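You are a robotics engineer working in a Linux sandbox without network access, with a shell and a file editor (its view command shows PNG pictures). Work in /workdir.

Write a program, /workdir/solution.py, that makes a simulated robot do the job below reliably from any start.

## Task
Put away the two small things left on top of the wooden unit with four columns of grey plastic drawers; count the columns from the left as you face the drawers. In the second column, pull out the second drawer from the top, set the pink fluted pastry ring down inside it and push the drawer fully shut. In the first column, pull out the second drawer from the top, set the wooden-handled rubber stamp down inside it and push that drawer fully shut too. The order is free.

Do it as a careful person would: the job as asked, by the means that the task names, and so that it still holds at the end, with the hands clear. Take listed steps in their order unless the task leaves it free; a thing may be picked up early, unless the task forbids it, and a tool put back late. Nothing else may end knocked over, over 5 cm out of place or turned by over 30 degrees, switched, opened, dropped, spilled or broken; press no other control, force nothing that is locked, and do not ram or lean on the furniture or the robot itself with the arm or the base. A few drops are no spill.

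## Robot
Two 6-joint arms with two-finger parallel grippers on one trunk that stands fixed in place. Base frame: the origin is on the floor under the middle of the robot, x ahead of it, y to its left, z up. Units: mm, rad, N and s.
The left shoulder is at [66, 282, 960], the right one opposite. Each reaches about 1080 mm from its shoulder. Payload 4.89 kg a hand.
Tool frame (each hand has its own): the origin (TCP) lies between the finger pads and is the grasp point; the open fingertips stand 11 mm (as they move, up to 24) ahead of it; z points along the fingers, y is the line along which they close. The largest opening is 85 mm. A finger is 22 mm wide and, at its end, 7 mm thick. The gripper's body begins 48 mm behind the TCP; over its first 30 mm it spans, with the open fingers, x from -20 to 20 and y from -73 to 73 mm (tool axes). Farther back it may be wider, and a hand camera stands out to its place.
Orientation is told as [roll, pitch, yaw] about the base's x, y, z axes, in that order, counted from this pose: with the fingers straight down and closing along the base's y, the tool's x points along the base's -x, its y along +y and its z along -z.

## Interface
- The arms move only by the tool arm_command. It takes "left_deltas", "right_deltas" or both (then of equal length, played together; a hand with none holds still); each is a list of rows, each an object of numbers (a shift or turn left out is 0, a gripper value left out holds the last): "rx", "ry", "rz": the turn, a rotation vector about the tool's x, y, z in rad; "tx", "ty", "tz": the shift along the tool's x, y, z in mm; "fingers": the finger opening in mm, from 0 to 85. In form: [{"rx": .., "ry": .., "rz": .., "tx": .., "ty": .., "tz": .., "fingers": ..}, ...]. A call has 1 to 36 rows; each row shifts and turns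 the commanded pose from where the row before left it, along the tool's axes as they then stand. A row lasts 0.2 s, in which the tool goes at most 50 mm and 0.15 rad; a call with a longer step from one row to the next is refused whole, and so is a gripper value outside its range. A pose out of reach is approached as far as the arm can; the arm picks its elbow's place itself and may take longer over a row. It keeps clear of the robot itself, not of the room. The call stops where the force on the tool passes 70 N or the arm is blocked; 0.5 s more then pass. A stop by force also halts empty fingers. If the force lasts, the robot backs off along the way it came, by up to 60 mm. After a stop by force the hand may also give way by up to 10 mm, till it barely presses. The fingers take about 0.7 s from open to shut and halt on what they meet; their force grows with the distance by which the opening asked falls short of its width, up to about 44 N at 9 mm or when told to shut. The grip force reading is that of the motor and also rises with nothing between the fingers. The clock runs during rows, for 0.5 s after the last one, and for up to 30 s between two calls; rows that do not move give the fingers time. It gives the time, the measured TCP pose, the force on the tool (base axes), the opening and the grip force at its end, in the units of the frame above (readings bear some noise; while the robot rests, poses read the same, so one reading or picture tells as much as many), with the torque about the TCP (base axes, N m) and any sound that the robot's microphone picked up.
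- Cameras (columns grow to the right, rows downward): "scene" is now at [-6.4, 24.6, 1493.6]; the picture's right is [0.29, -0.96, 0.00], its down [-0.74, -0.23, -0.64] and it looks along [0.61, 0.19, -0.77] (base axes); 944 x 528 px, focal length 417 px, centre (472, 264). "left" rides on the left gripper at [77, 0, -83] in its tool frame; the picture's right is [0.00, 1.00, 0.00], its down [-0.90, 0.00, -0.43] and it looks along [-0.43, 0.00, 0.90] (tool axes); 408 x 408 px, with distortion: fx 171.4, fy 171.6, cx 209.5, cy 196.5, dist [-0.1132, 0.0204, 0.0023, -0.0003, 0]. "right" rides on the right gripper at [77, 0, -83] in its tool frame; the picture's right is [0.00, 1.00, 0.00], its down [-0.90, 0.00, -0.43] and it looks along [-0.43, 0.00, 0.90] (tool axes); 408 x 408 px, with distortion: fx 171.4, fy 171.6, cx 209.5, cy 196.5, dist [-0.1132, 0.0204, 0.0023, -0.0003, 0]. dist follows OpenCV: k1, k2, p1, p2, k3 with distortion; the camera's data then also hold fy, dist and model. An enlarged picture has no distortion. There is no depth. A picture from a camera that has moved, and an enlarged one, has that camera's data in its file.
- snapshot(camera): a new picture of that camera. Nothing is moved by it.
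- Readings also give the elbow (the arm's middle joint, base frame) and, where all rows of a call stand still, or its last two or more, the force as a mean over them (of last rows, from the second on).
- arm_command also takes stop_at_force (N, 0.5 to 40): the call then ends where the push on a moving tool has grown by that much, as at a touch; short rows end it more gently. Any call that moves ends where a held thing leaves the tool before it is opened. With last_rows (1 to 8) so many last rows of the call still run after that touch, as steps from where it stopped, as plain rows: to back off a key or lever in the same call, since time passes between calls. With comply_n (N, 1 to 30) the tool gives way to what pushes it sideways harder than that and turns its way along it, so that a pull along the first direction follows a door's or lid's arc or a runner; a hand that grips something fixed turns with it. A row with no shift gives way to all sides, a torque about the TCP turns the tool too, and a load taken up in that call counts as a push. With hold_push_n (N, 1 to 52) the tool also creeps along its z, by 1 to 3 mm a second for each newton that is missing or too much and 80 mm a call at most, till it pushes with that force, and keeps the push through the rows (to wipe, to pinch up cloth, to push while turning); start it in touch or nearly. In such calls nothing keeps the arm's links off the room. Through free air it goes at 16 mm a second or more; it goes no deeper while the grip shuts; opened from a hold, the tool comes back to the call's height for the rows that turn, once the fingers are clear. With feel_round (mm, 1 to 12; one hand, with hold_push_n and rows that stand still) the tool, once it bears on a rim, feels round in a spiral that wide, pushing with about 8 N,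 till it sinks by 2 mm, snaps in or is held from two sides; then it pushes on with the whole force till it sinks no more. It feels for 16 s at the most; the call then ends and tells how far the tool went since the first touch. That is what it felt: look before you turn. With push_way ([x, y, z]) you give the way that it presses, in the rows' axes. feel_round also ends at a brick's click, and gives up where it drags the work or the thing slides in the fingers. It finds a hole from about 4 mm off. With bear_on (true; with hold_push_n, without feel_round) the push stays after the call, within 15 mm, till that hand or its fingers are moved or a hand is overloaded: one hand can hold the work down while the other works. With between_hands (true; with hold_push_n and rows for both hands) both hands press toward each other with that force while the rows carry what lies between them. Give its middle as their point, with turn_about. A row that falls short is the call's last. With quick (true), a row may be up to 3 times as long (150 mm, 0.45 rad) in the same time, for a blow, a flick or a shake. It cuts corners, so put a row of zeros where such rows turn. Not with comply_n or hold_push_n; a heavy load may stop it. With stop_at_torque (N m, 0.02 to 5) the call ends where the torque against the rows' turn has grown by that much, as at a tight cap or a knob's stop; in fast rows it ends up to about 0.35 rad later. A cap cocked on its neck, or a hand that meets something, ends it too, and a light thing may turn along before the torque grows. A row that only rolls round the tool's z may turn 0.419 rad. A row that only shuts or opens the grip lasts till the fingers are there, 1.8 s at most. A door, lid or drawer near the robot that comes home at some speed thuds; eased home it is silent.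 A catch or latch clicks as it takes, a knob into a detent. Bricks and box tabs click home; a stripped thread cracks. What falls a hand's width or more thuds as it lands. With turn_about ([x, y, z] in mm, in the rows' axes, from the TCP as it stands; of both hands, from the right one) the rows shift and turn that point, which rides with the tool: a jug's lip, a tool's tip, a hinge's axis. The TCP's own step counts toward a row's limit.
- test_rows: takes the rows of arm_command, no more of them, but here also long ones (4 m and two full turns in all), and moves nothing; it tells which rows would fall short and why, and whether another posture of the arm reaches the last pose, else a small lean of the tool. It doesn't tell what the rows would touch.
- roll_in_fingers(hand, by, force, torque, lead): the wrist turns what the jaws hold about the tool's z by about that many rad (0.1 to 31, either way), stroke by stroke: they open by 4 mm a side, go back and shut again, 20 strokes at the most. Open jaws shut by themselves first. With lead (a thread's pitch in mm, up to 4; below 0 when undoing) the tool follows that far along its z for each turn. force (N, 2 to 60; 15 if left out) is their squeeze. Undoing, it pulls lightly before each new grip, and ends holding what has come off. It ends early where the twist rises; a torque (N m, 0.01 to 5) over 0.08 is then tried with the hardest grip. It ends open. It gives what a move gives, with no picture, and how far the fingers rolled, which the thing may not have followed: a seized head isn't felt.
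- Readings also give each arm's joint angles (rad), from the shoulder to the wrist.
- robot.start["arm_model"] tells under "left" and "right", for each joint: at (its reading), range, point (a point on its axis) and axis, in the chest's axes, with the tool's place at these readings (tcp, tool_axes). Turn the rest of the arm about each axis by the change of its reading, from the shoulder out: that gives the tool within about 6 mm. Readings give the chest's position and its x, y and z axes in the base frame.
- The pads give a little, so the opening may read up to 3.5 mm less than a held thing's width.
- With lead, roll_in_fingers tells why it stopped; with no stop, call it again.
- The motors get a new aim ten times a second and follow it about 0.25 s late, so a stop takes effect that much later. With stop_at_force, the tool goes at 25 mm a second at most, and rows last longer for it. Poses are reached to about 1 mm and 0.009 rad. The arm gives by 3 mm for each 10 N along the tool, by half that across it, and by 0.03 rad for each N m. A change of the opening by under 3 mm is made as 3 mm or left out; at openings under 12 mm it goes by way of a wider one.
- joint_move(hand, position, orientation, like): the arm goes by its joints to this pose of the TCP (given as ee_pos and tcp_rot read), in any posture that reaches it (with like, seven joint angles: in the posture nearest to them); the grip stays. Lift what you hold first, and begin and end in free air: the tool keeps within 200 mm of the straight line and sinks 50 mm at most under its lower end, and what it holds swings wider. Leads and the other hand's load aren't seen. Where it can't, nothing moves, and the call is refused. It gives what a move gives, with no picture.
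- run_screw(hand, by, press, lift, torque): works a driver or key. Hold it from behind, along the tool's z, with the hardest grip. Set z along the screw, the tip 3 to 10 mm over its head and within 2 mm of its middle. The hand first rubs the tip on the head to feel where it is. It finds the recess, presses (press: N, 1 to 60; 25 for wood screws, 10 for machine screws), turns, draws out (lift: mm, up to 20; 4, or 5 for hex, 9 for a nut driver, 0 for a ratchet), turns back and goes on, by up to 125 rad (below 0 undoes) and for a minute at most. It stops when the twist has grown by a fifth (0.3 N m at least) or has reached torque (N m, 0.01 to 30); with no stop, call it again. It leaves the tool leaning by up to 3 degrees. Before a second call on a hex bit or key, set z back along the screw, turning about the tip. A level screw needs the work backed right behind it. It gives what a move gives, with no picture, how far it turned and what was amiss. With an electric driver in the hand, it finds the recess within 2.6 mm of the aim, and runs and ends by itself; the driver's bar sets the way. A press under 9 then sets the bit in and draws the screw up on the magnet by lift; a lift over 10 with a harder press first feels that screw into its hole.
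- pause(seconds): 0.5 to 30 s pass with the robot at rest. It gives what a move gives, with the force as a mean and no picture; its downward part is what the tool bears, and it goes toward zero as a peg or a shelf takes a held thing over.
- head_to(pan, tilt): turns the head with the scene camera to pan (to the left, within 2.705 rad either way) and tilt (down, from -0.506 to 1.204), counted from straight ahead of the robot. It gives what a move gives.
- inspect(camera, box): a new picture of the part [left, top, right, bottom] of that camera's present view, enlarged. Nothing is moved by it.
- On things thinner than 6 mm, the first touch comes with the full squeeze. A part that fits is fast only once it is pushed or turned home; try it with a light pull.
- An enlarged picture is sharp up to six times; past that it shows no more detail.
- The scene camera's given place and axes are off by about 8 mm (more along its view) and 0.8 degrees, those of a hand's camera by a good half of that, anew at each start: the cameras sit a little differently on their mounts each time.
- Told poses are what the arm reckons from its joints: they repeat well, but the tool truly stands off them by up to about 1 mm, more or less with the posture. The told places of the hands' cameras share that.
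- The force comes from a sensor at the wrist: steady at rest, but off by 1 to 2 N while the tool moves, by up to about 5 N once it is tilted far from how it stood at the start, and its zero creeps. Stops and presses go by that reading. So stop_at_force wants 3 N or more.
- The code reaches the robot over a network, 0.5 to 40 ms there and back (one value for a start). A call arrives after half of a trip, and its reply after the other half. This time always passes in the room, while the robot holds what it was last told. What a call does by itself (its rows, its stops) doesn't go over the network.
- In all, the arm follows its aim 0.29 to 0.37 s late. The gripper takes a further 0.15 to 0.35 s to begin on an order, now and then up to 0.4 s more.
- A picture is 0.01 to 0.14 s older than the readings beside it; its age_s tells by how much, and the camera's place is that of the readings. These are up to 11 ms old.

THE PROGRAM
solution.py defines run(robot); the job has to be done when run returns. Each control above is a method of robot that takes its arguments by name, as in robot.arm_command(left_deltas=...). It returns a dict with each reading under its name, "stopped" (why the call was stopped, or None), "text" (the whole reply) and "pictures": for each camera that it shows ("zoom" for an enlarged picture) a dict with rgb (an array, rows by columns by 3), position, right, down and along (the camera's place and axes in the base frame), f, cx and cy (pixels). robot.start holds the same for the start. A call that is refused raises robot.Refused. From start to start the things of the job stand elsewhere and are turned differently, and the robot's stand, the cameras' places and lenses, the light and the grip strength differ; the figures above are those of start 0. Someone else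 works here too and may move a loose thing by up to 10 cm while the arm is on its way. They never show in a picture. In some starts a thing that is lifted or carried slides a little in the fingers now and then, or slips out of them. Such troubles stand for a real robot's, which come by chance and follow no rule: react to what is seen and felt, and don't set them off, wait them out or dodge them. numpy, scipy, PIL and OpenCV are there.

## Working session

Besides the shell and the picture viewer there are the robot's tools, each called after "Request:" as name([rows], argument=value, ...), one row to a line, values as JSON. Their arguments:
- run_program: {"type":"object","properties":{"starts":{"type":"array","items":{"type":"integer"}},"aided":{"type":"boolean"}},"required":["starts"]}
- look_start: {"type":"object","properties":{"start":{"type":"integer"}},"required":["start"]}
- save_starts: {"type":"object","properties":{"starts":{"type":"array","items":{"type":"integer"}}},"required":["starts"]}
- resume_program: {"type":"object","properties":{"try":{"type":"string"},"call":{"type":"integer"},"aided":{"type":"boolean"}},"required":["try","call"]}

Start 0 reads:
time: 0.0
left_ee_pos: [533.6, 306.3, 944.9]
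left_tcp_rot: [0.0, 0.0, 0.0]
left_force: [0.0, 0.0, 0.0]
left_wrist_torque: [0.0, 0.0, 0.0]
left_width: 85.2
left_finger_force: 0.0
left_joint angles: [-0.044, 0.068, 0.0, 2.028, 2.096, 1.571, -0.044]
left_elbow: [90.1, 414.0, 1384.1]
right_ee_pos: [669.9, -218.3, 972.7]
right_tcp_rot: [0.0, 0.0, 0.0]
right_force: [0.0, 0.0, 0.0]
right_wrist_torque: [0.0, 0.0, 0.0]
right_width: 85.2
right_finger_force: 0.1
right_joint angles: [0.11, 0.391, 0.0, 1.541, 1.93, 1.571, 0.11]
right_elbow: [220.1, -395.1, 1353.0]
chest position: [0.1, 0.1, 960.1]
chest axes: [[1.0, -0.0002, 0.0], [0.0002, 1.0, 0.0], [0.0, 0.0, 1.0]]
head pan, tilt: [0.3, 0.88]
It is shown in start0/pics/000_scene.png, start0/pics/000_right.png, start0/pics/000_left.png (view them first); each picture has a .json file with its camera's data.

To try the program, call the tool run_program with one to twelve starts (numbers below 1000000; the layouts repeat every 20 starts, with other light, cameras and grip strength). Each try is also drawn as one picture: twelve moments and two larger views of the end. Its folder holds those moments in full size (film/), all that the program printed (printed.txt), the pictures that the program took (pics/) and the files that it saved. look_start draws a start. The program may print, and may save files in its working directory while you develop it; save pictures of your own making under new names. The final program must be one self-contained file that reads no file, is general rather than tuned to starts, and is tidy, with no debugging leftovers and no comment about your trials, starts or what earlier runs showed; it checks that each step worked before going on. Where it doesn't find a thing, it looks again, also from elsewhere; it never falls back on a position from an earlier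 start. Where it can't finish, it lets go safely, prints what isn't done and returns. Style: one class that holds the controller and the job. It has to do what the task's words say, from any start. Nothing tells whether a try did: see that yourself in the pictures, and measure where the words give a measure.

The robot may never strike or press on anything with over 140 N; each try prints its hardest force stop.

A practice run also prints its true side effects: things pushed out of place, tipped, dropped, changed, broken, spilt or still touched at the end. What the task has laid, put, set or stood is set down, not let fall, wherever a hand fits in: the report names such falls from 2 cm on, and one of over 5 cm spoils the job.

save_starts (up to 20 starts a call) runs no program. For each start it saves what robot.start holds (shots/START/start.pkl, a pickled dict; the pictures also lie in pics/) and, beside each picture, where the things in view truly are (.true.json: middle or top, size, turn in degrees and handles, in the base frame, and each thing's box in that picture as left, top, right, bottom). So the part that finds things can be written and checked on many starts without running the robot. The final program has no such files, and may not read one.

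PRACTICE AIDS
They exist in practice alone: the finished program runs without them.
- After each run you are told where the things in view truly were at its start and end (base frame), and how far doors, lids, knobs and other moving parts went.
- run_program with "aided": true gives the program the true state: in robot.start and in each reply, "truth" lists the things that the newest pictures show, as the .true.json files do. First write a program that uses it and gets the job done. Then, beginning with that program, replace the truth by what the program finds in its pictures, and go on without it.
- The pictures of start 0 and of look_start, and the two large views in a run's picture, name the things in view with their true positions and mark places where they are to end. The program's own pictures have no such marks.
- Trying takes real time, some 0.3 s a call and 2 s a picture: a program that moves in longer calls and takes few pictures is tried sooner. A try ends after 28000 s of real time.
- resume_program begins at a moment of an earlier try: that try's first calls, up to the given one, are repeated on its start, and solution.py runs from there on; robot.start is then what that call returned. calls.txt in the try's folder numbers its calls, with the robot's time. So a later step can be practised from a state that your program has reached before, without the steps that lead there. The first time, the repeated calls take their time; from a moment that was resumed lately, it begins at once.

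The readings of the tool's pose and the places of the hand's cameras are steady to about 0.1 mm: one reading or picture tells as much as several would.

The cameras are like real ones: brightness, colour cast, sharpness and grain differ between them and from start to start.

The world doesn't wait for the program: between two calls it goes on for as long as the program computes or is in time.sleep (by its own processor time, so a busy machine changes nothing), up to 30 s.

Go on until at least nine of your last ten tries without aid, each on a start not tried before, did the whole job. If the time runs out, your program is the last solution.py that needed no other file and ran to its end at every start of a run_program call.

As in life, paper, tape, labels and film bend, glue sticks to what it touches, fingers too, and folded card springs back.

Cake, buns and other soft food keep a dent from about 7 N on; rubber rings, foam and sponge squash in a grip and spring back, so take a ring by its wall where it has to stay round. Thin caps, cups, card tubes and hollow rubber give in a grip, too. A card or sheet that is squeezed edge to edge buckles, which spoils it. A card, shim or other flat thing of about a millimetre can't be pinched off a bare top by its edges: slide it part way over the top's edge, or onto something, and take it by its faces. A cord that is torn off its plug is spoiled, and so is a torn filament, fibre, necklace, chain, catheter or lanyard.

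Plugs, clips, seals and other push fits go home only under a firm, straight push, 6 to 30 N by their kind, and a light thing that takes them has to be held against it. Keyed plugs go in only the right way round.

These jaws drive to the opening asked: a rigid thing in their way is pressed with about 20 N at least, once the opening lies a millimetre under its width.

```bash
cd /workdir && ls -laR . | head -50 && cat start0/pics/*.json && python3 -V && nproc && free -g
```

```text
.:
total 16
drwxr-xr-x  4 agent agent 4096 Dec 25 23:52 .
drwxr-xr-x 22 root  root  4096 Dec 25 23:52 ..
drwxr-xr-x  2 agent agent 4096 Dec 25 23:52 pics
drwxr-xr-x  3 agent agent 4096 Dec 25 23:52 start0

./pics:
total 8
drwxr-xr-x 2 agent agent 4096 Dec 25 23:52 .
drwxr-xr-x 4 agent agent 4096 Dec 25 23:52 ..

./start0:
total 12
drwxr-xr-x 3 agent agent 4096 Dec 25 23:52 .
drwxr-xr-x 4 agent agent 4096 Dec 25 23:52 ..
drwxr-xr-x 2 agent agent 4096 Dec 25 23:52 pics

./start0/pics:
total 1180
drwxr-xr-x 2 agent agent   4096 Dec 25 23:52 .
drwxr-xr-x 3 agent agent   4096 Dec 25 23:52 ..
-rw-r--r-- 1 agent agent    271 Jan  1  1970 000_left.json
-rw-r--r-- 1 agent agent 236687 Jan  1  1970 000_left.png
-rw-r--r-- 1 agent agent    271 Jan  1  1970 000_right.json
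-rw-r--r-- 1 agent agent 242166 Jan  1  1970 000_right.png
-rw-r--r-- 1 agent agent    194 Jan  1  1970 000_scene.json
-rw-r--r-- 1 agent agent 703010 Jan  1  1970 000_scene.png
{"position": [456.7, 305.9, 1028.4], "right": [0.001, 1.0, 0.0011], "down": [0.9034, -0.0014, 0.4289], "along": [0.4289, 0.0006, -0.9034], "f": 171.4, "cx": 209.5, "cy": 196.5, "fy": 171.6, "dist": [-0.1132, 0.0204, 0.0023, -0.0003, 0], "model": "radial", "age_s": 0.021}{"position": [593.0, -218.2, 1055.9], "right": [0.0008, 1.0, 0.0003], "down": [0.9031, -0.0009, 0.4293], "along": [0.4293, -0.0, -0.9031], "f": 171.4, "cx": 209.5, "cy": 196.5, "fy": 171.6, "dist": [-0.1132, 0.0204, 0.0023, -0.0003, 0], "model": "radial", "age_s": 0.023}{"position": [-6.4, 24.6, 1493.6], "right": [0.2948, -0.9556, 0.0], "down": [-0.7359, -0.2271, -0.6379], "along": [0.6095, 0.1881, -0.7701], "f": 416.7, "cx": 472.0, "cy": 264.0, "age_s": 0.032}Python 3.13.15
2
               total        used        free      shared  buff/cache   available
Mem:               3           0           3           0           0           3
Swap:              0           0           0
```

View /workdir/start0/pics/000_scene.png

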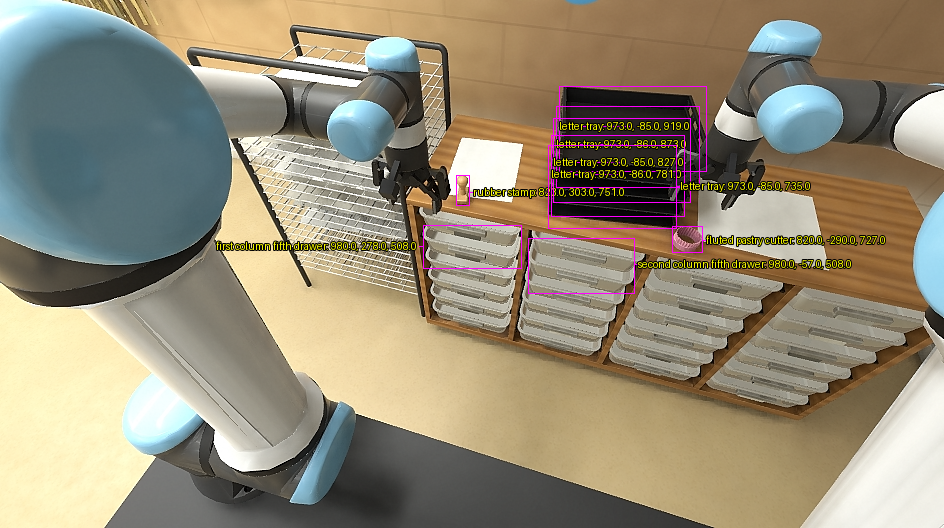

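View /workdir/start0/pics/000_right.png

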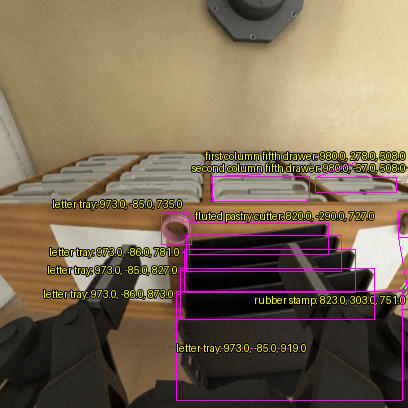

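View /workdir/start0/pics/000_left.png

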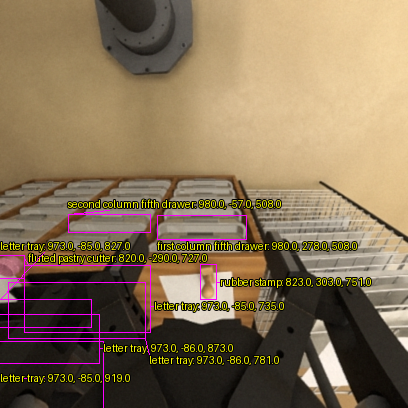

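Request:
save_starts(starts=[0,1,2,3,4,5,6,7,8,9,10,11,12,13,14,15,16,17,18,19])

```text
shots/0: start.pkl, pics/000_scene.true.json, pics/000_right.true.json, pics/000_left.true.json
shots/1: start.pkl, pics/000_scene.true.json, pics/000_right.true.json, pics/000_left.true.json
shots/2: start.pkl, pics/000_scene.true.json, pics/000_right.true.json, pics/000_left.true.json
shots/3: start.pkl, pics/000_scene.true.json, pics/000_right.true.json, pics/000_left.true.json
shots/4: start.pkl, pics/000_scene.true.json, pics/000_right.true.json, pics/000_left.true.json
shots/5: start.pkl, pics/000_scene.true.json, pics/000_right.true.json, pics/000_left.true.json
shots/6: start.pkl, pics/000_scene.true.json, pics/000_right.true.json, pics/000_left.true.json
shots/7: start.pkl, pics/000_scene.true.json, pics/000_right.true.json, pics/000_left.true.json
shots/8: start.pkl, pics/000_scene.true.json, pics/000_right.true.json, pics/000_left.true.json
shots/9: start.pkl, pics/000_scene.true.json, pics/000_right.true.json, pics/000_left.true.json
shots/10: start.pkl, pics/000_scene.true.json, pics/000_right.true.json, pics/000_left.true.json
shots/11: start.pkl, pics/000_scene.true.json, pics/000_right.true.json, pics/000_left.true.json
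shots/12: start.pkl, pics/000_scene.true.json, pics/000_right.true.json, pics/000_left.true.json
shots/13: start.pkl, pics/000_scene.true.json, pics/000_right.true.json, pics/000_left.true.json
shots/14: start.pkl, pics/000_scene.true.json, pics/000_right.true.json, pics/000_left.true.json
shots/15: start.pkl, pics/000_scene.true.json, pics/000_right.true.json, pics/000_left.true.json
shots/16: start.pkl, pics/000_scene.true.json, pics/000_right.true.json, pics/000_left.true.json
shots/17: start.pkl, pics/000_scene.true.json, pics/000_right.true.json, pics/000_left.true.json
shots/18: start.pkl, pics/000_scene.true.json, pics/000_right.true.json, pics/000_left.true.json
shots/19: start.pkl, pics/000_scene.true.json, pics/000_right.true.json, pics/000_left.true.json
```

```bash
cd /workdir && ls -R shots/0 && cat shots/0/pics/000_scene.true.json && python3 -c "
import pickle
d=pickle.load(open('shots/0/start.pkl','rb'))
for k,v in d.items():
    if k=='pictures':
        for c,p in v.items(): print(c,{a:(b if a!='rgb' else b.shape) for a,b in p.items()})
    else: print(k,':',v)
"
```

```text
shots/0:
pics
start.pkl

shots/0/pics:
000_left.json
000_left.png
000_left.true.json
000_right.json
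000_right.png
000_right.true.json
000_scene.json
000_scene.png
000_scene.true.json
{"time_s": 0.0, "things": [{"name": "second column fifth drawer", "centre": [980.0, -57.0, 508.0], "handles": [[770.0, -57.0, 540.0]], "moves": "slides", "axis": [-1.0, 0.0, 0.0], "now": 0.0, "shut_open": [0.0, 320.0], "box": [528, 238, 634, 293]}, {"name": "fluted pastry cutter", "centre": [820.0, -290.0, 727.0], "size": [62.0, 62.0, 30.0], "yaw": 0.0, "tilt": 0, "foot_top_z": [712.0, 742.0], "box": [672, 226, 702, 252]}, {"name": "first column fifth drawer", "centre": [980.0, 278.0, 508.0], "handles": [[770.0, 278.0, 540.0]], "moves": "slides", "axis": [-1.0, 0.0, 0.0], "now": 0.0, "shut_open": [0.0, 320.0], "box": [423, 225, 521, 268]}, {"name": "rubber stamp", "centre": [823.0, 303.0, 751.0], "size": [62.0, 32.0, 78.0], "yaw": 11.0, "tilt": 0, "foot_top_z": [712.0, 790.0], "handles": [[823.0, 303.0, 773.0]], "box": [456, 175, 469, 205]}, {"name": "letter tray", "centre": [973.0, -85.0, 919.0], "size": [330.0, 260.0, 46.0], "yaw": -82.0, "tilt": 0, "foot_top_z": [896.0, 942.0], "box": [559, 86, 706, 171]}, {"name": "letter tray", "centre": [973.0, -86.0, 873.0], "size": [330.0, 260.0, 46.0], "yaw": -82.0, "tilt": 0, "foot_top_z": [850.0, 896.0], "box": [556, 106, 699, 187]}, {"name": "letter tray", "centre": [973.0, -85.0, 827.0], "size": [330.0, 260.0, 46.0], "yaw": -82.0, "tilt": 0, "foot_top_z": [804.0, 850.0], "box": [553, 118, 690, 202]}, {"name": "letter tray", "centre": [973.0, -86.0, 781.0], "size": [330.0, 260.0, 46.0], "yaw": -82.0, "tilt": 0, "foot_top_z": [758.0, 804.0], "box": [551, 135, 684, 216]}, {"name": "letter tray", "centre": [973.0, -85.0, 735.0], "size": [330.0, 260.0, 46.0], "yaw": -82.0, "tilt": 0, "foot_top_z": [712.0, 758.0], "box": [548, 145, 676, 228]}]}stopped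 : None
text : time: 0.0
left_ee_pos: [533.6, 306.3, 944.9]
left_tcp_rot: [0.0, 0.0, 0.0]
left_force: [0.0, 0.0, 0.0]
left_wrist_torque: [0.0, 0.0, 0.0]
left_width: 85.2
left_finger_force: 0.0
left_joint angles: [-0.044, 0.068, 0.0, 2.028, 2.096, 1.571, -0.044]
left_elbow: [90.1, 414.0, 1384.1]
right_ee_pos: [669.9, -218.3, 972.7]
right_tcp_rot: [0.0, 0.0, 0.0]
right_force: [0.0, 0.0, 0.0]
right_wrist_torque: [0.0, 0.0, 0.0]
right_width: 85.2
right_finger_force: 0.1
right_joint angles: [0.11, 0.391, 0.0, 1.541, 1.93, 1.571, 0.11]
right_elbow: [220.1, -395.1, 1353.0]
chest position: [0.1, 0.1, 960.1]
chest axes: [[1.0, -0.0002, 0.0], [0.0002, 1.0, 0.0], [0.0, 0.0, 1.0]]
head pan, tilt: [0.3, 0.88]
time : 0.0
left_ee_pos : [533.6, 306.3, 944.9]
left_tcp_rot : [0.0, 0.0, 0.0]
left_force : [0.0, 0.0, 0.0]
left_wrist_torque : [0.0, 0.0, 0.0]
left_width : 85.2
left_finger_force : 0.0
left_joint angles : [-0.044, 0.068, 0.0, 2.028, 2.096, 1.571, -0.044]
left_elbow : [90.1, 414.0, 1384.1]
right_ee_pos : [669.9, -218.3, 972.7]
right_tcp_rot : [0.0, 0.0, 0.0]
right_force : [0.0, 0.0, 0.0]
right_wrist_torque : [0.0, 0.0, 0.0]
right_width : 85.2
right_finger_force : 0.1
right_joint angles : [0.11, 0.391, 0.0, 1.541, 1.93, 1.571, 0.11]
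right_elbow : [220.1, -395.1, 1353.0]
chest position : [0.1, 0.1, 960.1]
chest axes : [[1.0, -0.0002, 0.0], [0.0002, 1.0, 0.0], [0.0, 0.0, 1.0]]
head pan, tilt : [0.3, 0.88]
scene {'position': array([  -6.4,   24.6, 1493.6]), 'right': array([ 0.2948, -0.9556,  0.    ]), 'down': array([-0.7359, -0.2271, -0.6379]), 'along': array([ 0.6095,  0.1881, -0.7701]), 'f': 416.7, 'cx': 472.0, 'cy': 264.0, 'age_s': 0.032, 'rgb': (528, 944, 3)}
right {'position': array([ 593. , -218.2, 1055.9]), 'right': array([8.e-04, 1.e+00, 3.e-04]), 'down': array([ 9.031e-01, -9.000e-04,  4.293e-01]), 'along': array([ 0.4293, -0.    , -0.9031]), 'f': 171.4, 'cx': 209.5, 'cy': 196.5, 'fy': 171.6, 'dist': array([-0.1132,  0.0204,  0.0023, -0.0003,  0.    ]), 'model': 'radial', 'age_s': 0.023, 'rgb': (408, 408, 3)}
left {'position': array([ 456.7,  305.9, 1028.4]), 'right': array([0.001 , 1.    , 0.0011]), 'down': array([ 0.9034, -0.0014,  0.4289]), 'along': array([ 4.289e-01,  6.000e-04, -9.034e-01]), 'f': 171.4, 'cx': 209.5, 'cy': 196.5, 'fy': 171.6, 'dist': array([-0.1132,  0.0204,  0.0023, -0.0003,  0.    ]), 'model': 'radial', 'age_s': 0.021, 'rgb': (408, 408, 3)}
arm_model : {'left': {'at': [-0.04363, 0.06877, 0.0, 2.0286, 2.09684, 1.57097, -0.04398], 'range': [[-2.96706, 2.96706], [-1.65806, 1.95477], [0.0, 0.0], [0.03491, 2.86234], [-1.15192, 4.76475], [-2.96706, 2.96706], [-3.05433, 3.05433]], 'point': [[60.0, 420.0, 0.0], [66.0, 282.1, 0.0], [66.0, 282.1, 0.0], [89.5, 414.3, 424.0], [428.1, 429.1, 227.0], [433.6, 302.2, 227.0], [533.5, 306.6, 127.0]], 'axis': [[0.0, 0.0, -1.0], [-0.0437, 0.999, 0.0], [0.0, 0.0, 0.0], [-0.0437, 0.999, 0.0], [0.0437, -0.999, 0.0], [0.999, 0.0437, -0.0004], [0.0004, -0.0001, 1.0]], 'slides': [False, False, False, False, False, False, False], 'tcp': [533.4, 306.6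, -15.1], 'tool_axes': [[-1.0, 0.0002, 0.0004], [0.0002, 1.0, 0.0001], [-0.0004, 0.0001, -1.0]]}, 'right': {'at': [0.10978, 0.39026, 0.0, 1.54078, 1.93121, 1.57115, 0.10978], 'range': [[-2.96706, 2.96706], [-1.65806, 1.95477], [0.0, 0.0], [0.03491, 2.86234], [-1.15192, 4.76475], [-2.96706, 2.96706], [-3.05433, 3.05433]], 'point': [[60.0, -420.0, 0.0], [44.9, -282.8, 0.0], [44.9, -282.8, 0.0], [220.0, -395.3, 393.0], [584.6, -355.1, 254.9], [570.7, -228.9, 254.9], [670.1, -217.9, 154.9]], 'axis': [[0.0, 0.0, 1.0], [-0.1096, 0.994, 0.0], [0.0, 0.0, 0.0], [-0.1096, 0.994, 0.0], [0.1096, -0.994, 0.0], [-0.994, -0.1096, -0.0001], [0.0001, -0.0004, -1.0]], 'slides': [False, False, False, False, False, False, False], 'tcp': [670.1, -218.0, 12.8], 'tool_axes': [[-1.0, 0.0, -0.0001], [0.0, 1.0, -0.0004], [0.0001, -0.0004, -1.0]]}}
```

```bash
cd /workdir && python3 -c "
import pickle,json
from PIL import Image
for s in range(20):
    d=pickle.load(open(f'shots/{s}/start.pkl','rb'))
    th={}
    for c in ['scene','left','right']:
        for t in json.load(open(f'shots/{s}/pics/000_{c}.true.json'))['things']:
            th.setdefault(t['name'],t)
    print(s,d['left_ee_pos'],d['left_tcp_rot'],d['right_ee_pos'],d['right_tcp_rot'],d['head pan, tilt'],d['chest position'], d['pictures']['scene']['f'],d['pictures']['left']['f'])
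    for n,t in th.items():
        print('    ',n,{k:v for k,v in t.items() if k not in('name','box','moves','tilt')})
for k in range(0,20,4):
    im=Image.new('RGB',(944*2,528*2))
    for i in range(4):
        d=pickle.load(open(f'shots/{k+i}/start.pkl','rb'))
        im.paste(Image.fromarray(d['pictures']['scene']['rgb']),(944*(i%2),528*(i//2)))
    im.save(f'pics/m{k}.png')
"
```

```text
0 [533.6, 306.3, 944.9] [0.0, 0.0, 0.0] [669.9, -218.3, 972.7] [0.0, 0.0, 0.0] [0.3, 0.88] [0.1, 0.1, 960.1] 416.7 171.4
     second column fifth drawer {'centre': [980.0, -57.0, 508.0], 'handles': [[770.0, -57.0, 540.0]], 'axis': [-1.0, 0.0, 0.0], 'now': 0.0, 'shut_open': [0.0, 320.0]}
     fluted pastry cutter {'centre': [820.0, -290.0, 727.0], 'size': [62.0, 62.0, 30.0], 'yaw': 0.0, 'foot_top_z': [712.0, 742.0]}
     first column fifth drawer {'centre': [980.0, 278.0, 508.0], 'handles': [[770.0, 278.0, 540.0]], 'axis': [-1.0, 0.0, 0.0], 'now': 0.0, 'shut_open': [0.0, 320.0]}
     rubber stamp {'centre': [823.0, 303.0, 751.0], 'size': [62.0, 32.0, 78.0], 'yaw': 11.0, 'foot_top_z': [712.0, 790.0], 'handles': [[823.0, 303.0, 773.0]]}
     letter tray {'centre': [973.0, -85.0, 919.0], 'size': [330.0, 260.0, 46.0], 'yaw': -82.0, 'foot_top_z': [896.0, 942.0]}
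1 [591.8, 429.5, 1019.4] [0.0, 0.0, 0.0] [547.5, -119.7, 961.6] [0.0, 0.0, 0.0] [0.319, 0.99] [-0.1, 0.0, 960.1] 336.9 171.4
     second column fifth drawer {'centre': [980.0, -7.0, 508.0], 'handles': [[770.0, -7.0, 540.0]], 'axis': [-1.0, 0.0, 0.0], 'now': 0.0, 'shut_open': [0.0, 320.0]}
     fluted pastry cutter {'centre': [820.0, -240.0, 727.0], 'size': [62.0, 62.0, 30.0], 'yaw': 0.0, 'foot_top_z': [712.0, 742.0]}
     first column fifth drawer {'centre': [980.0, 328.0, 508.0], 'handles': [[770.0, 328.0, 540.0]], 'axis': [-1.0, 0.0, 0.0], 'now': 0.0, 'shut_open': [0.0, 320.0]}
     rubber stamp {'centre': [817.0, 272.0, 751.0], 'size': [62.0, 32.0, 78.0], 'yaw': -34.0, 'foot_top_z': [712.0, 790.0], 'handles': [[817.0, 272.0, 773.0]]}
2 [704.5, 313.9, 1008.4] [-0.001, 0.0, 0.0] [518.4, -290.0, 983.3] [0.0, 0.0, 0.0] [0.147, 0.766] [0.1, 0.0, 959.9] 418.7 171.4
     second column fifth drawer {'centre': [980.0, -157.0, 508.0], 'handles': [[770.0, -157.0, 540.0]], 'axis': [-1.0, 0.0, 0.0], 'now': 0.0, 'shut_open': [0.0, 320.0]}
     fluted pastry cutter {'centre': [820.0, -390.0, 727.0], 'size': [62.0, 62.0, 30.0], 'yaw': 0.0, 'foot_top_z': [712.0, 742.0]}
     first column fifth drawer {'centre': [980.0, 178.0, 508.0], 'handles': [[770.0, 178.0, 540.0]], 'axis': [-1.0, 0.0, 0.0], 'now': 0.0, 'shut_open': [0.0, 320.0]}
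     rubber stamp {'centre': [1000.0, 71.0, 751.0], 'size': [62.0, 32.0, 78.0], 'yaw': -47.0, 'foot_top_z': [712.0, 790.0], 'handles': [[1000.0, 71.0, 773.0]]}
     drawing paper sheet {'centre': [973.0, 181.0, 712.0], 'corners': [[1123.0, 96.0, 712.0], [1102.0, 295.0, 712.0], [823.0, 266.0, 712.0], [844.0, 67.0, 712.0]], 'top_z': 713.0, 'own_corners': [[823.0, 266.0, 712.0], [844.0, 67.0, 712.0], [1123.0, 96.0, 712.0], [1102.0, 295.0, 712.0]], 'lies_open': 1.0}
3 [536.6, 290.0, 999.7] [0.0, 0.0, 0.0] [698.5, -224.7, 989.2] [0.0, 0.0, 0.0] [-0.007, 0.864] [0.1, -0.0, 960.0] 419.7 171.4
     second column fifth drawer {'centre': [930.0, -57.0, 508.0], 'handles': [[720.0, -57.0, 540.0]], 'axis': [-1.0, 0.0, 0.0], 'now': 0.0, 'shut_open': [0.0, 320.0]}
     fluted pastry cutter {'centre': [770.0, -290.0, 727.0], 'size': [62.0, 62.0, 30.0], 'yaw': 0.0, 'foot_top_z': [712.0, 742.0]}
     first column fifth drawer {'centre': [930.0, 278.0, 508.0], 'handles': [[720.0, 278.0, 540.0]], 'axis': [-1.0, 0.0, 0.0], 'now': 0.0, 'shut_open': [0.0, 320.0]}
     rubber stamp {'centre': [862.0, 169.0, 751.0], 'size': [62.0, 32.0, 78.0], 'yaw': 165.0, 'foot_top_z': [712.0, 790.0], 'handles': [[862.0, 169.0, 773.0]]}
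     letter tray {'centre': [923.0, -85.0, 919.0], 'size': [330.0, 260.0, 46.0], 'yaw': -82.0, 'foot_top_z': [896.0, 942.0]}
     drawing paper sheet {'centre': [923.0, -479.0, 712.0], 'corners': [[1071.0, -337.0, 713.0], [791.0, -322.0, 712.0], [775.0, -622.0, 712.0], [1055.0, -636.0, 712.0]], 'top_z': 713.0, 'own_corners': [[791.0, -322.0, 712.0], [775.0, -622.0, 712.0], [1055.0, -636.0, 712.0], [1071.0, -337.0, 713.0]], 'lies_open': 1.0}
4 [578.3, 402.7, 970.4] [0.0, 0.0, 0.0] [554.9, -78.5, 1010.4] [0.0, 0.0, 0.0] [0.117, 0.99] [-0.0, -0.0, 960.2] 422.7 171.4
     second column fifth drawer {'centre': [930.0, -7.0, 508.0], 'handles': [[720.0, -7.0, 540.0]], 'axis': [-1.0, 0.0, 0.0], 'now': 0.0, 'shut_open': [0.0, 320.0]}
     fluted pastry cutter {'centre': [770.0, -240.0, 727.0], 'size': [62.0, 62.0, 30.0], 'yaw': 0.0, 'foot_top_z': [712.0, 742.0]}
     first column fifth drawer {'centre': [930.0, 328.0, 508.0], 'handles': [[720.0, 328.0, 540.0]], 'axis': [-1.0, 0.0, 0.0], 'now': 0.0, 'shut_open': [0.0, 320.0]}
     rubber stamp {'centre': [784.0, 272.0, 751.0], 'size': [62.0, 32.0, 78.0], 'yaw': 127.0, 'foot_top_z': [712.0, 790.0], 'handles': [[784.0, 272.0, 773.0]]}
     letter tray {'centre': [923.0, -35.0, 919.0], 'size': [330.0, 260.0, 46.0], 'yaw': -82.0, 'foot_top_z': [896.0, 942.0]}
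     drawing paper sheet {'centre': [923.0, 331.0, 712.0], 'corners': [[1073.0, 246.0, 712.0], [1052.0, 445.0, 712.0], [773.0, 416.0, 712.0], [794.0, 217.0, 712.0]], 'top_z': 713.0, 'own_corners': [[773.0, 416.0, 712.0], [794.0, 217.0, 712.0], [1073.0, 246.0, 712.0], [1052.0, 445.0, 712.0]], 'lies_open': 1.0}
5 [661.2, 379.3, 998.5] [0.0, 0.0, -0.002] [651.2, -202.3, 947.0] [0.0, 0.0, 0.0] [0.326, 0.934] [-0.1, -0.1, 960.2] 338.5 171.4
     second column fifth drawer {'centre': [980.0, -57.0, 508.0], 'handles': [[770.0, -57.0, 540.0]], 'axis': [-1.0, 0.0, 0.0], 'now': 0.0, 'shut_open': [0.0, 320.0]}
     fluted pastry cutter {'centre': [820.0, -290.0, 727.0], 'size': [62.0, 62.0, 30.0], 'yaw': 0.0, 'foot_top_z': [712.0, 742.0]}
     first column fifth drawer {'centre': [980.0, 278.0, 508.0], 'handles': [[770.0, 278.0, 540.0]], 'axis': [-1.0, 0.0, 0.0], 'now': 0.0, 'shut_open': [0.0, 320.0]}
     rubber stamp {'centre': [1014.0, 146.0, 751.0], 'size': [62.0, 32.0, 78.0], 'yaw': 171.0, 'foot_top_z': [712.0, 790.0], 'handles': [[1014.0, 146.0, 773.0]]}
     letter tray {'centre': [973.0, -85.0, 919.0], 'size': [330.0, 260.0, 46.0], 'yaw': -82.0, 'foot_top_z': [896.0, 942.0]}
     drawing paper sheet {'centre': [973.0, 281.0, 712.0], 'corners': [[1123.0, 196.0, 712.0], [1102.0, 395.0, 712.0], [823.0, 366.0, 712.0], [844.0, 167.0, 712.0]], 'top_z': 713.0, 'own_corners': [[823.0, 366.0, 712.0], [844.0, 167.0, 712.0], [1123.0, 196.0, 712.0], [1102.0, 395.0, 712.0]], 'lies_open': 1.0}
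6 [624.8, 292.5, 987.6] [0.0, 0.003, -0.002] [672.6, -295.5, 983.4] [0.0, 0.0, 0.0] [-0.194, 1.093] [-0.1, 0.1, 959.9] 323.6 171.4
     second column fifth drawer {'centre': [930.0, -107.0, 508.0], 'handles': [[720.0, -107.0, 540.0]], 'axis': [-1.0, 0.0, 0.0], 'now': 0.0, 'shut_open': [0.0, 320.0]}
     fluted pastry cutter {'centre': [770.0, -340.0, 727.0], 'size': [62.0, 62.0, 30.0], 'yaw': 0.0, 'foot_top_z': [712.0, 742.0]}
     first column fifth drawer {'centre': [930.0, 228.0, 508.0], 'handles': [[720.0, 228.0, 540.0]], 'axis': [-1.0, 0.0, 0.0], 'now': 0.0, 'shut_open': [0.0, 320.0]}
     rubber stamp {'centre': [780.0, 99.0, 751.0], 'size': [62.0, 32.0, 78.0], 'yaw': -148.0, 'foot_top_z': [712.0, 790.0], 'handles': [[780.0, 99.0, 773.0]]}
     letter tray {'centre': [923.0, -135.0, 919.0], 'size': [330.0, 260.0, 46.0], 'yaw': -82.0, 'foot_top_z': [896.0, 942.0]}
     drawing paper sheet {'centre': [923.0, 231.0, 712.0], 'corners': [[1073.0, 146.0, 712.0], [1052.0, 345.0, 712.0], [773.0, 316.0, 712.0], [794.0, 117.0, 712.0]], 'top_z': 713.0, 'own_corners': [[773.0, 316.0, 712.0], [794.0, 117.0, 712.0], [1073.0, 146.0, 712.0], [1052.0, 345.0, 712.0]], 'lies_open': 1.0}
7 [703.3, 329.0, 949.9] [0.0, 0.0, 0.0] [538.1, -156.2, 997.8] [0.0, 0.0, 0.0] [-0.002, 0.965] [-0.1, -0.1, 960.1] 358.5 171.4
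     second column fifth drawer {'centre': [1030.0, -57.0, 508.0], 'handles': [[820.0, -57.0, 540.0]], 'axis': [-1.0, 0.0, 0.0], 'now': 0.0, 'shut_open': [0.0, 320.0]}
     fluted pastry cutter {'centre': [870.0, -290.0, 727.0], 'size': [62.0, 62.0, 30.0], 'yaw': 0.0, 'foot_top_z': [712.0, 742.0]}
     first column fifth drawer {'centre': [1030.0, 278.0, 508.0], 'handles': [[820.0, 278.0, 540.0]], 'axis': [-1.0, 0.0, 0.0], 'now': 0.0, 'shut_open': [0.0, 320.0]}
     rubber stamp {'centre': [895.0, 160.0, 751.0], 'size': [62.0, 32.0, 78.0], 'yaw': 149.0, 'foot_top_z': [712.0, 790.0], 'handles': [[895.0, 160.0, 773.0]]}
     drawing paper sheet {'centre': [1023.0, 281.0, 712.0], 'corners': [[1173.0, 196.0, 712.0], [1152.0, 395.0, 712.0], [873.0, 366.0, 712.0], [894.0, 167.0, 712.0]], 'top_z': 713.0, 'own_corners': [[873.0, 366.0, 712.0], [894.0, 167.0, 712.0], [1173.0, 196.0, 712.0], [1152.0, 395.0, 712.0]], 'lies_open': 1.0}
8 [693.4, 227.1, 1011.6] [0.0, 0.0, -0.002] [588.4, -245.4, 991.4] [0.0, 0.0, 0.0] [0.119, 1.068] [-0.0, 0.1, 960.1] 318.6 171.4
     second column fifth drawer {'centre': [980.0, -107.0, 508.0], 'handles': [[770.0, -107.0, 540.0]], 'axis': [-1.0, 0.0, 0.0], 'now': 0.0, 'shut_open': [0.0, 320.0]}
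     fluted pastry cutter {'centre': [820.0, -340.0, 727.0], 'size': [62.0, 62.0, 30.0], 'yaw': 0.0, 'foot_top_z': [712.0, 742.0]}
     first column fifth drawer {'centre': [980.0, 228.0, 508.0], 'handles': [[770.0, 228.0, 540.0]], 'axis': [-1.0, 0.0, 0.0], 'now': 0.0, 'shut_open': [0.0, 320.0]}
     rubber stamp {'centre': [797.0, 79.0, 751.0], 'size': [62.0, 32.0, 78.0], 'yaw': -7.0, 'foot_top_z': [712.0, 790.0], 'handles': [[797.0, 79.0, 773.0]]}
     drawing paper sheet {'centre': [973.0, 231.0, 712.0], 'corners': [[1123.0, 146.0, 712.0], [1102.0, 345.0, 712.0], [823.0, 316.0, 712.0], [844.0, 117.0, 712.0]], 'top_z': 713.0, 'own_corners': [[823.0, 316.0, 712.0], [844.0, 117.0, 712.0], [1123.0, 146.0, 712.0], [1102.0, 345.0, 712.0]], 'lies_open': 1.0}
     letter tray {'centre': [973.0, -135.0, 919.0], 'size': [330.0, 260.0, 46.0], 'yaw': -82.0, 'foot_top_z': [896.0, 942.0]}
9 [573.0, 549.1, 1014.7] [0.0, 0.0, -0.002] [556.1, -70.9, 919.1] [0.0, 0.0, -0.002] [0.374, 0.99] [-0.0, 0.2, 960.0] 334.8 171.4
     second column fifth drawer {'centre': [930.0, 43.0, 508.0], 'handles': [[720.0, 43.0, 540.0]], 'axis': [-1.0, 0.0, 0.0], 'now': 0.0, 'shut_open': [0.0, 320.0]}
     fluted pastry cutter {'centre': [770.0, -190.0, 727.0], 'size': [62.0, 62.0, 30.0], 'yaw': 0.0, 'foot_top_z': [712.0, 742.0]}
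     first column fifth drawer {'centre': [930.0, 378.0, 508.0], 'handles': [[720.0, 378.0, 540.0]], 'axis': [-1.0, 0.0, 0.0], 'now': 0.0, 'shut_open': [0.0, 320.0]}
     rubber stamp {'centre': [759.0, 386.0, 751.0], 'size': [62.0, 32.0, 78.0], 'yaw': -41.0, 'foot_top_z': [712.0, 790.0], 'handles': [[759.0, 386.0, 773.0]]}
     letter tray {'centre': [923.0, 15.0, 919.0], 'size': [330.0, 260.0, 46.0], 'yaw': -82.0, 'foot_top_z': [896.0, 942.0]}
10 [583.6, 302.7, 920.5] [0.0, 0.0, 0.0] [522.1, -204.9, 978.6] [0.002, -0.002, -0.002] [0.019, 0.761] [-0.1, -0.0, 960.0] 399.6 171.4
     second column fifth drawer {'centre': [1030.0, -57.0, 508.0], 'handles': [[820.0, -57.0, 540.0]], 'axis': [-1.0, 0.0, 0.0], 'now': 0.0, 'shut_open': [0.0, 320.0]}
     fluted pastry cutter {'centre': [870.0, -290.0, 727.0], 'size': [62.0, 62.0, 30.0], 'yaw': 0.0, 'foot_top_z': [712.0, 742.0]}
     first column fifth drawer {'centre': [1030.0, 278.0, 508.0], 'handles': [[820.0, 278.0, 540.0]], 'axis': [-1.0, 0.0, 0.0], 'now': 0.0, 'shut_open': [0.0, 320.0]}
     rubber stamp {'centre': [857.0, 174.0, 751.0], 'size': [62.0, 32.0, 78.0], 'yaw': -102.0, 'foot_top_z': [712.0, 790.0], 'handles': [[857.0, 174.0, 773.0]]}
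11 [681.5, 289.3, 985.9] [-0.002, 0.0, 0.0] [639.6, -273.3, 1002.5] [-0.002, 0.0, -0.002] [0.103, 0.967] [0.1, 0.1, 960.2] 361.3 171.4
     second column fifth drawer {'centre': [930.0, -157.0, 508.0], 'handles': [[720.0, -157.0, 540.0]], 'axis': [-1.0, 0.0, 0.0], 'now': 0.0, 'shut_open': [0.0, 320.0]}
     fluted pastry cutter {'centre': [770.0, -390.0, 727.0], 'size': [62.0, 62.0, 30.0], 'yaw': 0.0, 'foot_top_z': [712.0, 742.0]}
     first column fifth drawer {'centre': [930.0, 178.0, 508.0], 'handles': [[720.0, 178.0, 540.0]], 'axis': [-1.0, 0.0, 0.0], 'now': 0.0, 'shut_open': [0.0, 320.0]}
     rubber stamp {'centre': [787.0, 52.0, 751.0], 'size': [62.0, 32.0, 78.0], 'yaw': 103.0, 'foot_top_z': [712.0, 790.0], 'handles': [[787.0, 52.0, 773.0]]}
     letter tray {'centre': [923.0, -185.0, 919.0], 'size': [330.0, 260.0, 46.0], 'yaw': -82.0, 'foot_top_z': [896.0, 942.0]}
     drawing paper sheet {'centre': [923.0, 181.0, 712.0], 'corners': [[1073.0, 96.0, 712.0], [1052.0, 295.0, 712.0], [773.0, 266.0, 712.0], [794.0, 67.0, 712.0]], 'top_z': 713.0, 'own_corners': [[773.0, 266.0, 712.0], [794.0, 67.0, 712.0], [1073.0, 96.0, 712.0], [1052.0, 295.0, 712.0]], 'lies_open': 1.0}
12 [574.1, 310.1, 936.7] [0.0, 0.0, 0.0] [540.7, -147.0, 1023.2] [0.0, 0.002, 0.0] [0.335, 0.925] [-0.0, -0.3, 960.0] 412.9 171.4
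     second column fifth drawer {'centre': [1080.0, -7.0, 508.0], 'handles': [[870.0, -7.0, 540.0]], 'axis': [-1.0, 0.0, 0.0], 'now': 0.0, 'shut_open': [0.0, 320.0]}
     fluted pastry cutter {'centre': [920.0, -240.0, 727.0], 'size': [62.0, 62.0, 30.0], 'yaw': 0.0, 'foot_top_z': [712.0, 742.0]}
     first column fifth drawer {'centre': [1080.0, 328.0, 508.0], 'handles': [[870.0, 328.0, 540.0]], 'axis': [-1.0, 0.0, 0.0], 'now': 0.0, 'shut_open': [0.0, 320.0]}
     rubber stamp {'centre': [954.0, 201.0, 751.0], 'size': [62.0, 32.0, 78.0], 'yaw': -41.0, 'foot_top_z': [712.0, 790.0], 'handles': [[954.0, 200.0, 773.0]]}
13 [607.3, 446.4, 1015.7] [0.0, 0.0, 0.0] [718.9, -264.8, 987.5] [0.0, 0.0, 0.0] [0.164, 0.782] [-0.0, -0.0, 959.9] 414.0 171.4
     second column fifth drawer {'centre': [1030.0, -7.0, 508.0], 'handles': [[820.0, -7.0, 540.0]], 'axis': [-1.0, 0.0, 0.0], 'now': 0.0, 'shut_open': [0.0, 320.0]}
     fluted pastry cutter {'centre': [870.0, -240.0, 727.0], 'size': [62.0, 62.0, 30.0], 'yaw': 0.0, 'foot_top_z': [712.0, 742.0]}
     first column fifth drawer {'centre': [1030.0, 328.0, 508.0], 'handles': [[820.0, 328.0, 540.0]], 'axis': [-1.0, 0.0, 0.0], 'now': 0.0, 'shut_open': [0.0, 320.0]}
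     rubber stamp {'centre': [879.0, 218.0, 751.0], 'size': [62.0, 32.0, 78.0], 'yaw': 24.0, 'foot_top_z': [712.0, 790.0], 'handles': [[879.0, 218.0, 773.0]]}
     letter tray {'centre': [1023.0, -35.0, 919.0], 'size': [330.0, 260.0, 46.0], 'yaw': -82.0, 'foot_top_z': [896.0, 942.0]}
     drawing paper sheet {'centre': [1023.0, -429.0, 712.0], 'corners': [[1171.0, -287.0, 713.0], [891.0, -272.0, 712.0], [875.0, -572.0, 712.0], [1155.0, -586.0, 712.0]], 'top_z': 713.0, 'own_corners': [[891.0, -272.0, 712.0], [875.0, -572.0, 712.0], [1155.0, -586.0, 712.0], [1171.0, -287.0, 713.0]], 'lies_open': 1.0}
14 [688.1, 393.9, 964.0] [0.002, 0.0, -0.001] [654.4, -160.3, 976.4] [0.002, 0.0, 0.0] [0.209, 0.777] [0.1, 0.1, 959.9] 431.5 171.4
     second column fifth drawer {'centre': [930.0, -7.0, 508.0], 'handles': [[720.0, -7.0, 540.0]], 'axis': [-1.0, 0.0, 0.0], 'now': 0.0, 'shut_open': [0.0, 320.0]}
     fluted pastry cutter {'centre': [770.0, -240.0, 727.0], 'size': [62.0, 62.0, 30.0], 'yaw': 0.0, 'foot_top_z': [712.0, 742.0]}
     first column fifth drawer {'centre': [930.0, 328.0, 508.0], 'handles': [[720.0, 328.0, 540.0]], 'axis': [-1.0, 0.0, 0.0], 'now': 0.0, 'shut_open': [0.0, 320.0]}
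     rubber stamp {'centre': [753.0, 356.0, 751.0], 'size': [62.0, 32.0, 78.0], 'yaw': 104.0, 'foot_top_z': [712.0, 790.0], 'handles': [[753.0, 356.0, 773.0]]}
     letter tray {'centre': [923.0, -35.0, 919.0], 'size': [330.0, 260.0, 46.0], 'yaw': -82.0, 'foot_top_z': [896.0, 942.0]}
     drawing paper sheet {'centre': [923.0, 331.0, 712.0], 'corners': [[1073.0, 246.0, 712.0], [1052.0, 445.0, 712.0], [773.0, 416.0, 712.0], [794.0, 217.0, 712.0]], 'top_z': 713.0, 'own_corners': [[773.0, 416.0, 712.0], [794.0, 217.0, 712.0], [1073.0, 246.0, 712.0], [1052.0, 445.0, 712.0]], 'lies_open': 1.0}
     first column top drawer {'centre': [930.0, 328.0, 607.0], 'handles': [[720.0, 328.0, 639.0]], 'axis': [-1.0, 0.0, 0.0], 'now': 0.0, 'shut_open': [0.0, 320.0]}
15 [474.4, 387.0, 976.3] [0.0, 0.0, 0.0] [553.4, -87.9, 962.5] [0.0, 0.0, 0.0] [0.358, 0.656] [-0.0, 0.0, 960.1] 332.5 171.4
     second column fifth drawer {'centre': [1030.0, 43.0, 508.0], 'handles': [[820.0, 43.0, 540.0]], 'axis': [-1.0, 0.0, 0.0], 'now': 0.0, 'shut_open': [0.0, 320.0]}
     fluted pastry cutter {'centre': [870.0, -190.0, 727.0], 'size': [62.0, 62.0, 30.0], 'yaw': 0.0, 'foot_top_z': [712.0, 742.0]}
     first column fifth drawer {'centre': [1030.0, 378.0, 508.0], 'handles': [[820.0, 378.0, 540.0]], 'axis': [-1.0, 0.0, 0.0], 'now': 0.0, 'shut_open': [0.0, 320.0]}
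     rubber stamp {'centre': [926.0, 263.0, 751.0], 'size': [62.0, 32.0, 78.0], 'yaw': 179.0, 'foot_top_z': [712.0, 790.0], 'handles': [[926.0, 263.0, 773.0]]}
16 [621.7, 211.5, 990.0] [0.0, 0.0, -0.002] [742.1, -287.7, 958.1] [0.0, -0.002, 0.0] [0.227, 0.887] [0.0, 0.0, 960.0] 371.8 171.4
     second column fifth drawer {'centre': [1030.0, -107.0, 508.0], 'handles': [[820.0, -107.0, 540.0]], 'axis': [-1.0, 0.0, 0.0], 'now': 0.0, 'shut_open': [0.0, 320.0]}
     fluted pastry cutter {'centre': [870.0, -340.0, 727.0], 'size': [62.0, 62.0, 30.0], 'yaw': 0.0, 'foot_top_z': [712.0, 742.0]}
     first column fifth drawer {'centre': [1030.0, 228.0, 508.0], 'handles': [[820.0, 228.0, 540.0]], 'axis': [-1.0, 0.0, 0.0], 'now': 0.0, 'shut_open': [0.0, 320.0]}
     rubber stamp {'centre': [847.0, 169.0, 751.0], 'size': [62.0, 32.0, 78.0], 'yaw': 4.0, 'foot_top_z': [712.0, 790.0], 'handles': [[847.0, 169.0, 773.0]]}
     letter tray {'centre': [1023.0, -135.0, 919.0], 'size': [330.0, 260.0, 46.0], 'yaw': -82.0, 'foot_top_z': [896.0, 942.0]}
     drawing paper sheet {'centre': [1023.0, -529.0, 712.0], 'corners': [[1171.0, -387.0, 713.0], [891.0, -372.0, 712.0], [875.0, -672.0, 712.0], [1155.0, -686.0, 712.0]], 'top_z': 713.0, 'own_corners': [[891.0, -372.0, 712.0], [875.0, -672.0, 712.0], [1155.0, -686.0, 712.0], [1171.0, -387.0, 713.0]], 'lies_open': 1.0}
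17 [698.8, 378.7, 946.5] [0.0, 0.0, -0.002] [578.5, -152.6, 968.8] [0.002, 0.0, 0.0] [0.354, 0.737] [0.0, -0.0, 960.1] 326.9 171.4
     second column fifth drawer {'centre': [930.0, -57.0, 508.0], 'handles': [[720.0, -57.0, 540.0]], 'axis': [-1.0, 0.0, 0.0], 'now': 0.0, 'shut_open': [0.0, 320.0]}
     fluted pastry cutter {'centre': [770.0, -290.0, 727.0], 'size': [62.0, 62.0, 30.0], 'yaw': 0.0, 'foot_top_z': [712.0, 742.0]}
     first column fifth drawer {'centre': [930.0, 278.0, 508.0], 'handles': [[720.0, 278.0, 540.0]], 'axis': [-1.0, 0.0, 0.0], 'now': 0.0, 'shut_open': [0.0, 320.0]}
     rubber stamp {'centre': [750.0, 221.0, 751.0], 'size': [62.0, 32.0, 78.0], 'yaw': -106.0, 'foot_top_z': [712.0, 790.0], 'handles': [[750.0, 221.0, 773.0]]}
     drawing paper sheet {'centre': [923.0, 281.0, 712.0], 'corners': [[1073.0, 196.0, 712.0], [1052.0, 395.0, 712.0], [773.0, 366.0, 712.0], [794.0, 167.0, 712.0]], 'top_z': 713.0, 'own_corners': [[773.0, 366.0, 712.0], [794.0, 167.0, 712.0], [1073.0, 196.0, 712.0], [1052.0, 395.0, 712.0]], 'lies_open': 1.0}
     letter tray {'centre': [923.0, -85.0, 919.0], 'size': [330.0, 260.0, 46.0], 'yaw': -82.0, 'foot_top_z': [896.0, 942.0]}
     first column top drawer {'centre': [930.0, 278.0, 607.0], 'handles': [[720.0, 278.0, 639.0]], 'axis': [-1.0, 0.0, 0.0], 'now': 0.0, 'shut_open': [0.0, 320.0]}
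18 [628.9, 361.8, 962.4] [0.0, 0.0, 0.0] [597.5, -166.5, 928.1] [0.0, 0.0, 0.0] [-0.04, 0.901] [-0.1, 0.0, 959.9] 337.9 171.4
     second column fifth drawer {'centre': [1030.0, -57.0, 508.0], 'handles': [[820.0, -57.0, 540.0]], 'axis': [-1.0, 0.0, 0.0], 'now': 0.0, 'shut_open': [0.0, 320.0]}
     fluted pastry cutter {'centre': [870.0, -290.0, 727.0], 'size': [62.0, 62.0, 30.0], 'yaw': 0.0, 'foot_top_z': [712.0, 742.0]}
     first column fifth drawer {'centre': [1030.0, 278.0, 508.0], 'handles': [[820.0, 278.0, 540.0]], 'axis': [-1.0, 0.0, 0.0], 'now': 0.0, 'shut_open': [0.0, 320.0]}
     rubber stamp {'centre': [1018.0, 161.0, 751.0], 'size': [62.0, 32.0, 78.0], 'yaw': -62.0, 'foot_top_z': [712.0, 790.0], 'handles': [[1018.0, 161.0, 773.0]]}
     letter tray {'centre': [1023.0, -85.0, 919.0], 'size': [330.0, 260.0, 46.0], 'yaw': -82.0, 'foot_top_z': [896.0, 942.0]}
19 [704.2, 257.9, 966.8] [0.0, 0.0, 0.0] [669.8, -261.0, 1019.4] [0.001, 0.0, 0.0] [-0.152, 0.976] [0.1, -0.1, 960.0] 423.4 171.4
     second column fifth drawer {'centre': [880.0, -107.0, 508.0], 'handles': [[670.0, -107.0, 540.0]], 'axis': [-1.0, 0.0, 0.0], 'now': 0.0, 'shut_open': [0.0, 320.0]}
     fluted pastry cutter {'centre': [720.0, -340.0, 727.0], 'size': [62.0, 62.0, 30.0], 'yaw': 0.0, 'foot_top_z': [712.0, 742.0]}
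     first column fifth drawer {'centre': [880.0, 228.0, 508.0], 'handles': [[670.0, 228.0, 540.0]], 'axis': [-1.0, 0.0, 0.0], 'now': 0.0, 'shut_open': [0.0, 320.0]}
     rubber stamp {'centre': [717.0, 163.0, 751.0], 'size': [62.0, 32.0, 78.0], 'yaw': 89.0, 'foot_top_z': [712.0, 790.0], 'handles': [[717.0, 163.0, 773.0]]}
     letter tray {'centre': [873.0, -135.0, 919.0], 'size': [330.0, 260.0, 46.0], 'yaw': -82.0, 'foot_top_z': [896.0, 942.0]}
     drawing paper sheet {'centre': [873.0, 231.0, 712.0], 'corners': [[1023.0, 146.0, 712.0], [1002.0, 345.0, 712.0], [723.0, 316.0, 712.0], [744.0, 117.0, 712.0]], 'top_z': 713.0, 'own_corners': [[723.0, 316.0, 712.0], [744.0, 117.0, 712.0], [1023.0, 146.0, 712.0], [1002.0, 345.0, 712.0]], 'lies_open': 1.0}
     first column top drawer {'centre': [880.0, 228.0, 607.0], 'handles': [[670.0, 228.0, 639.0]], 'axis': [-1.0, 0.0, 0.0], 'now': 0.0, 'shut_open': [0.0, 320.0]}
```

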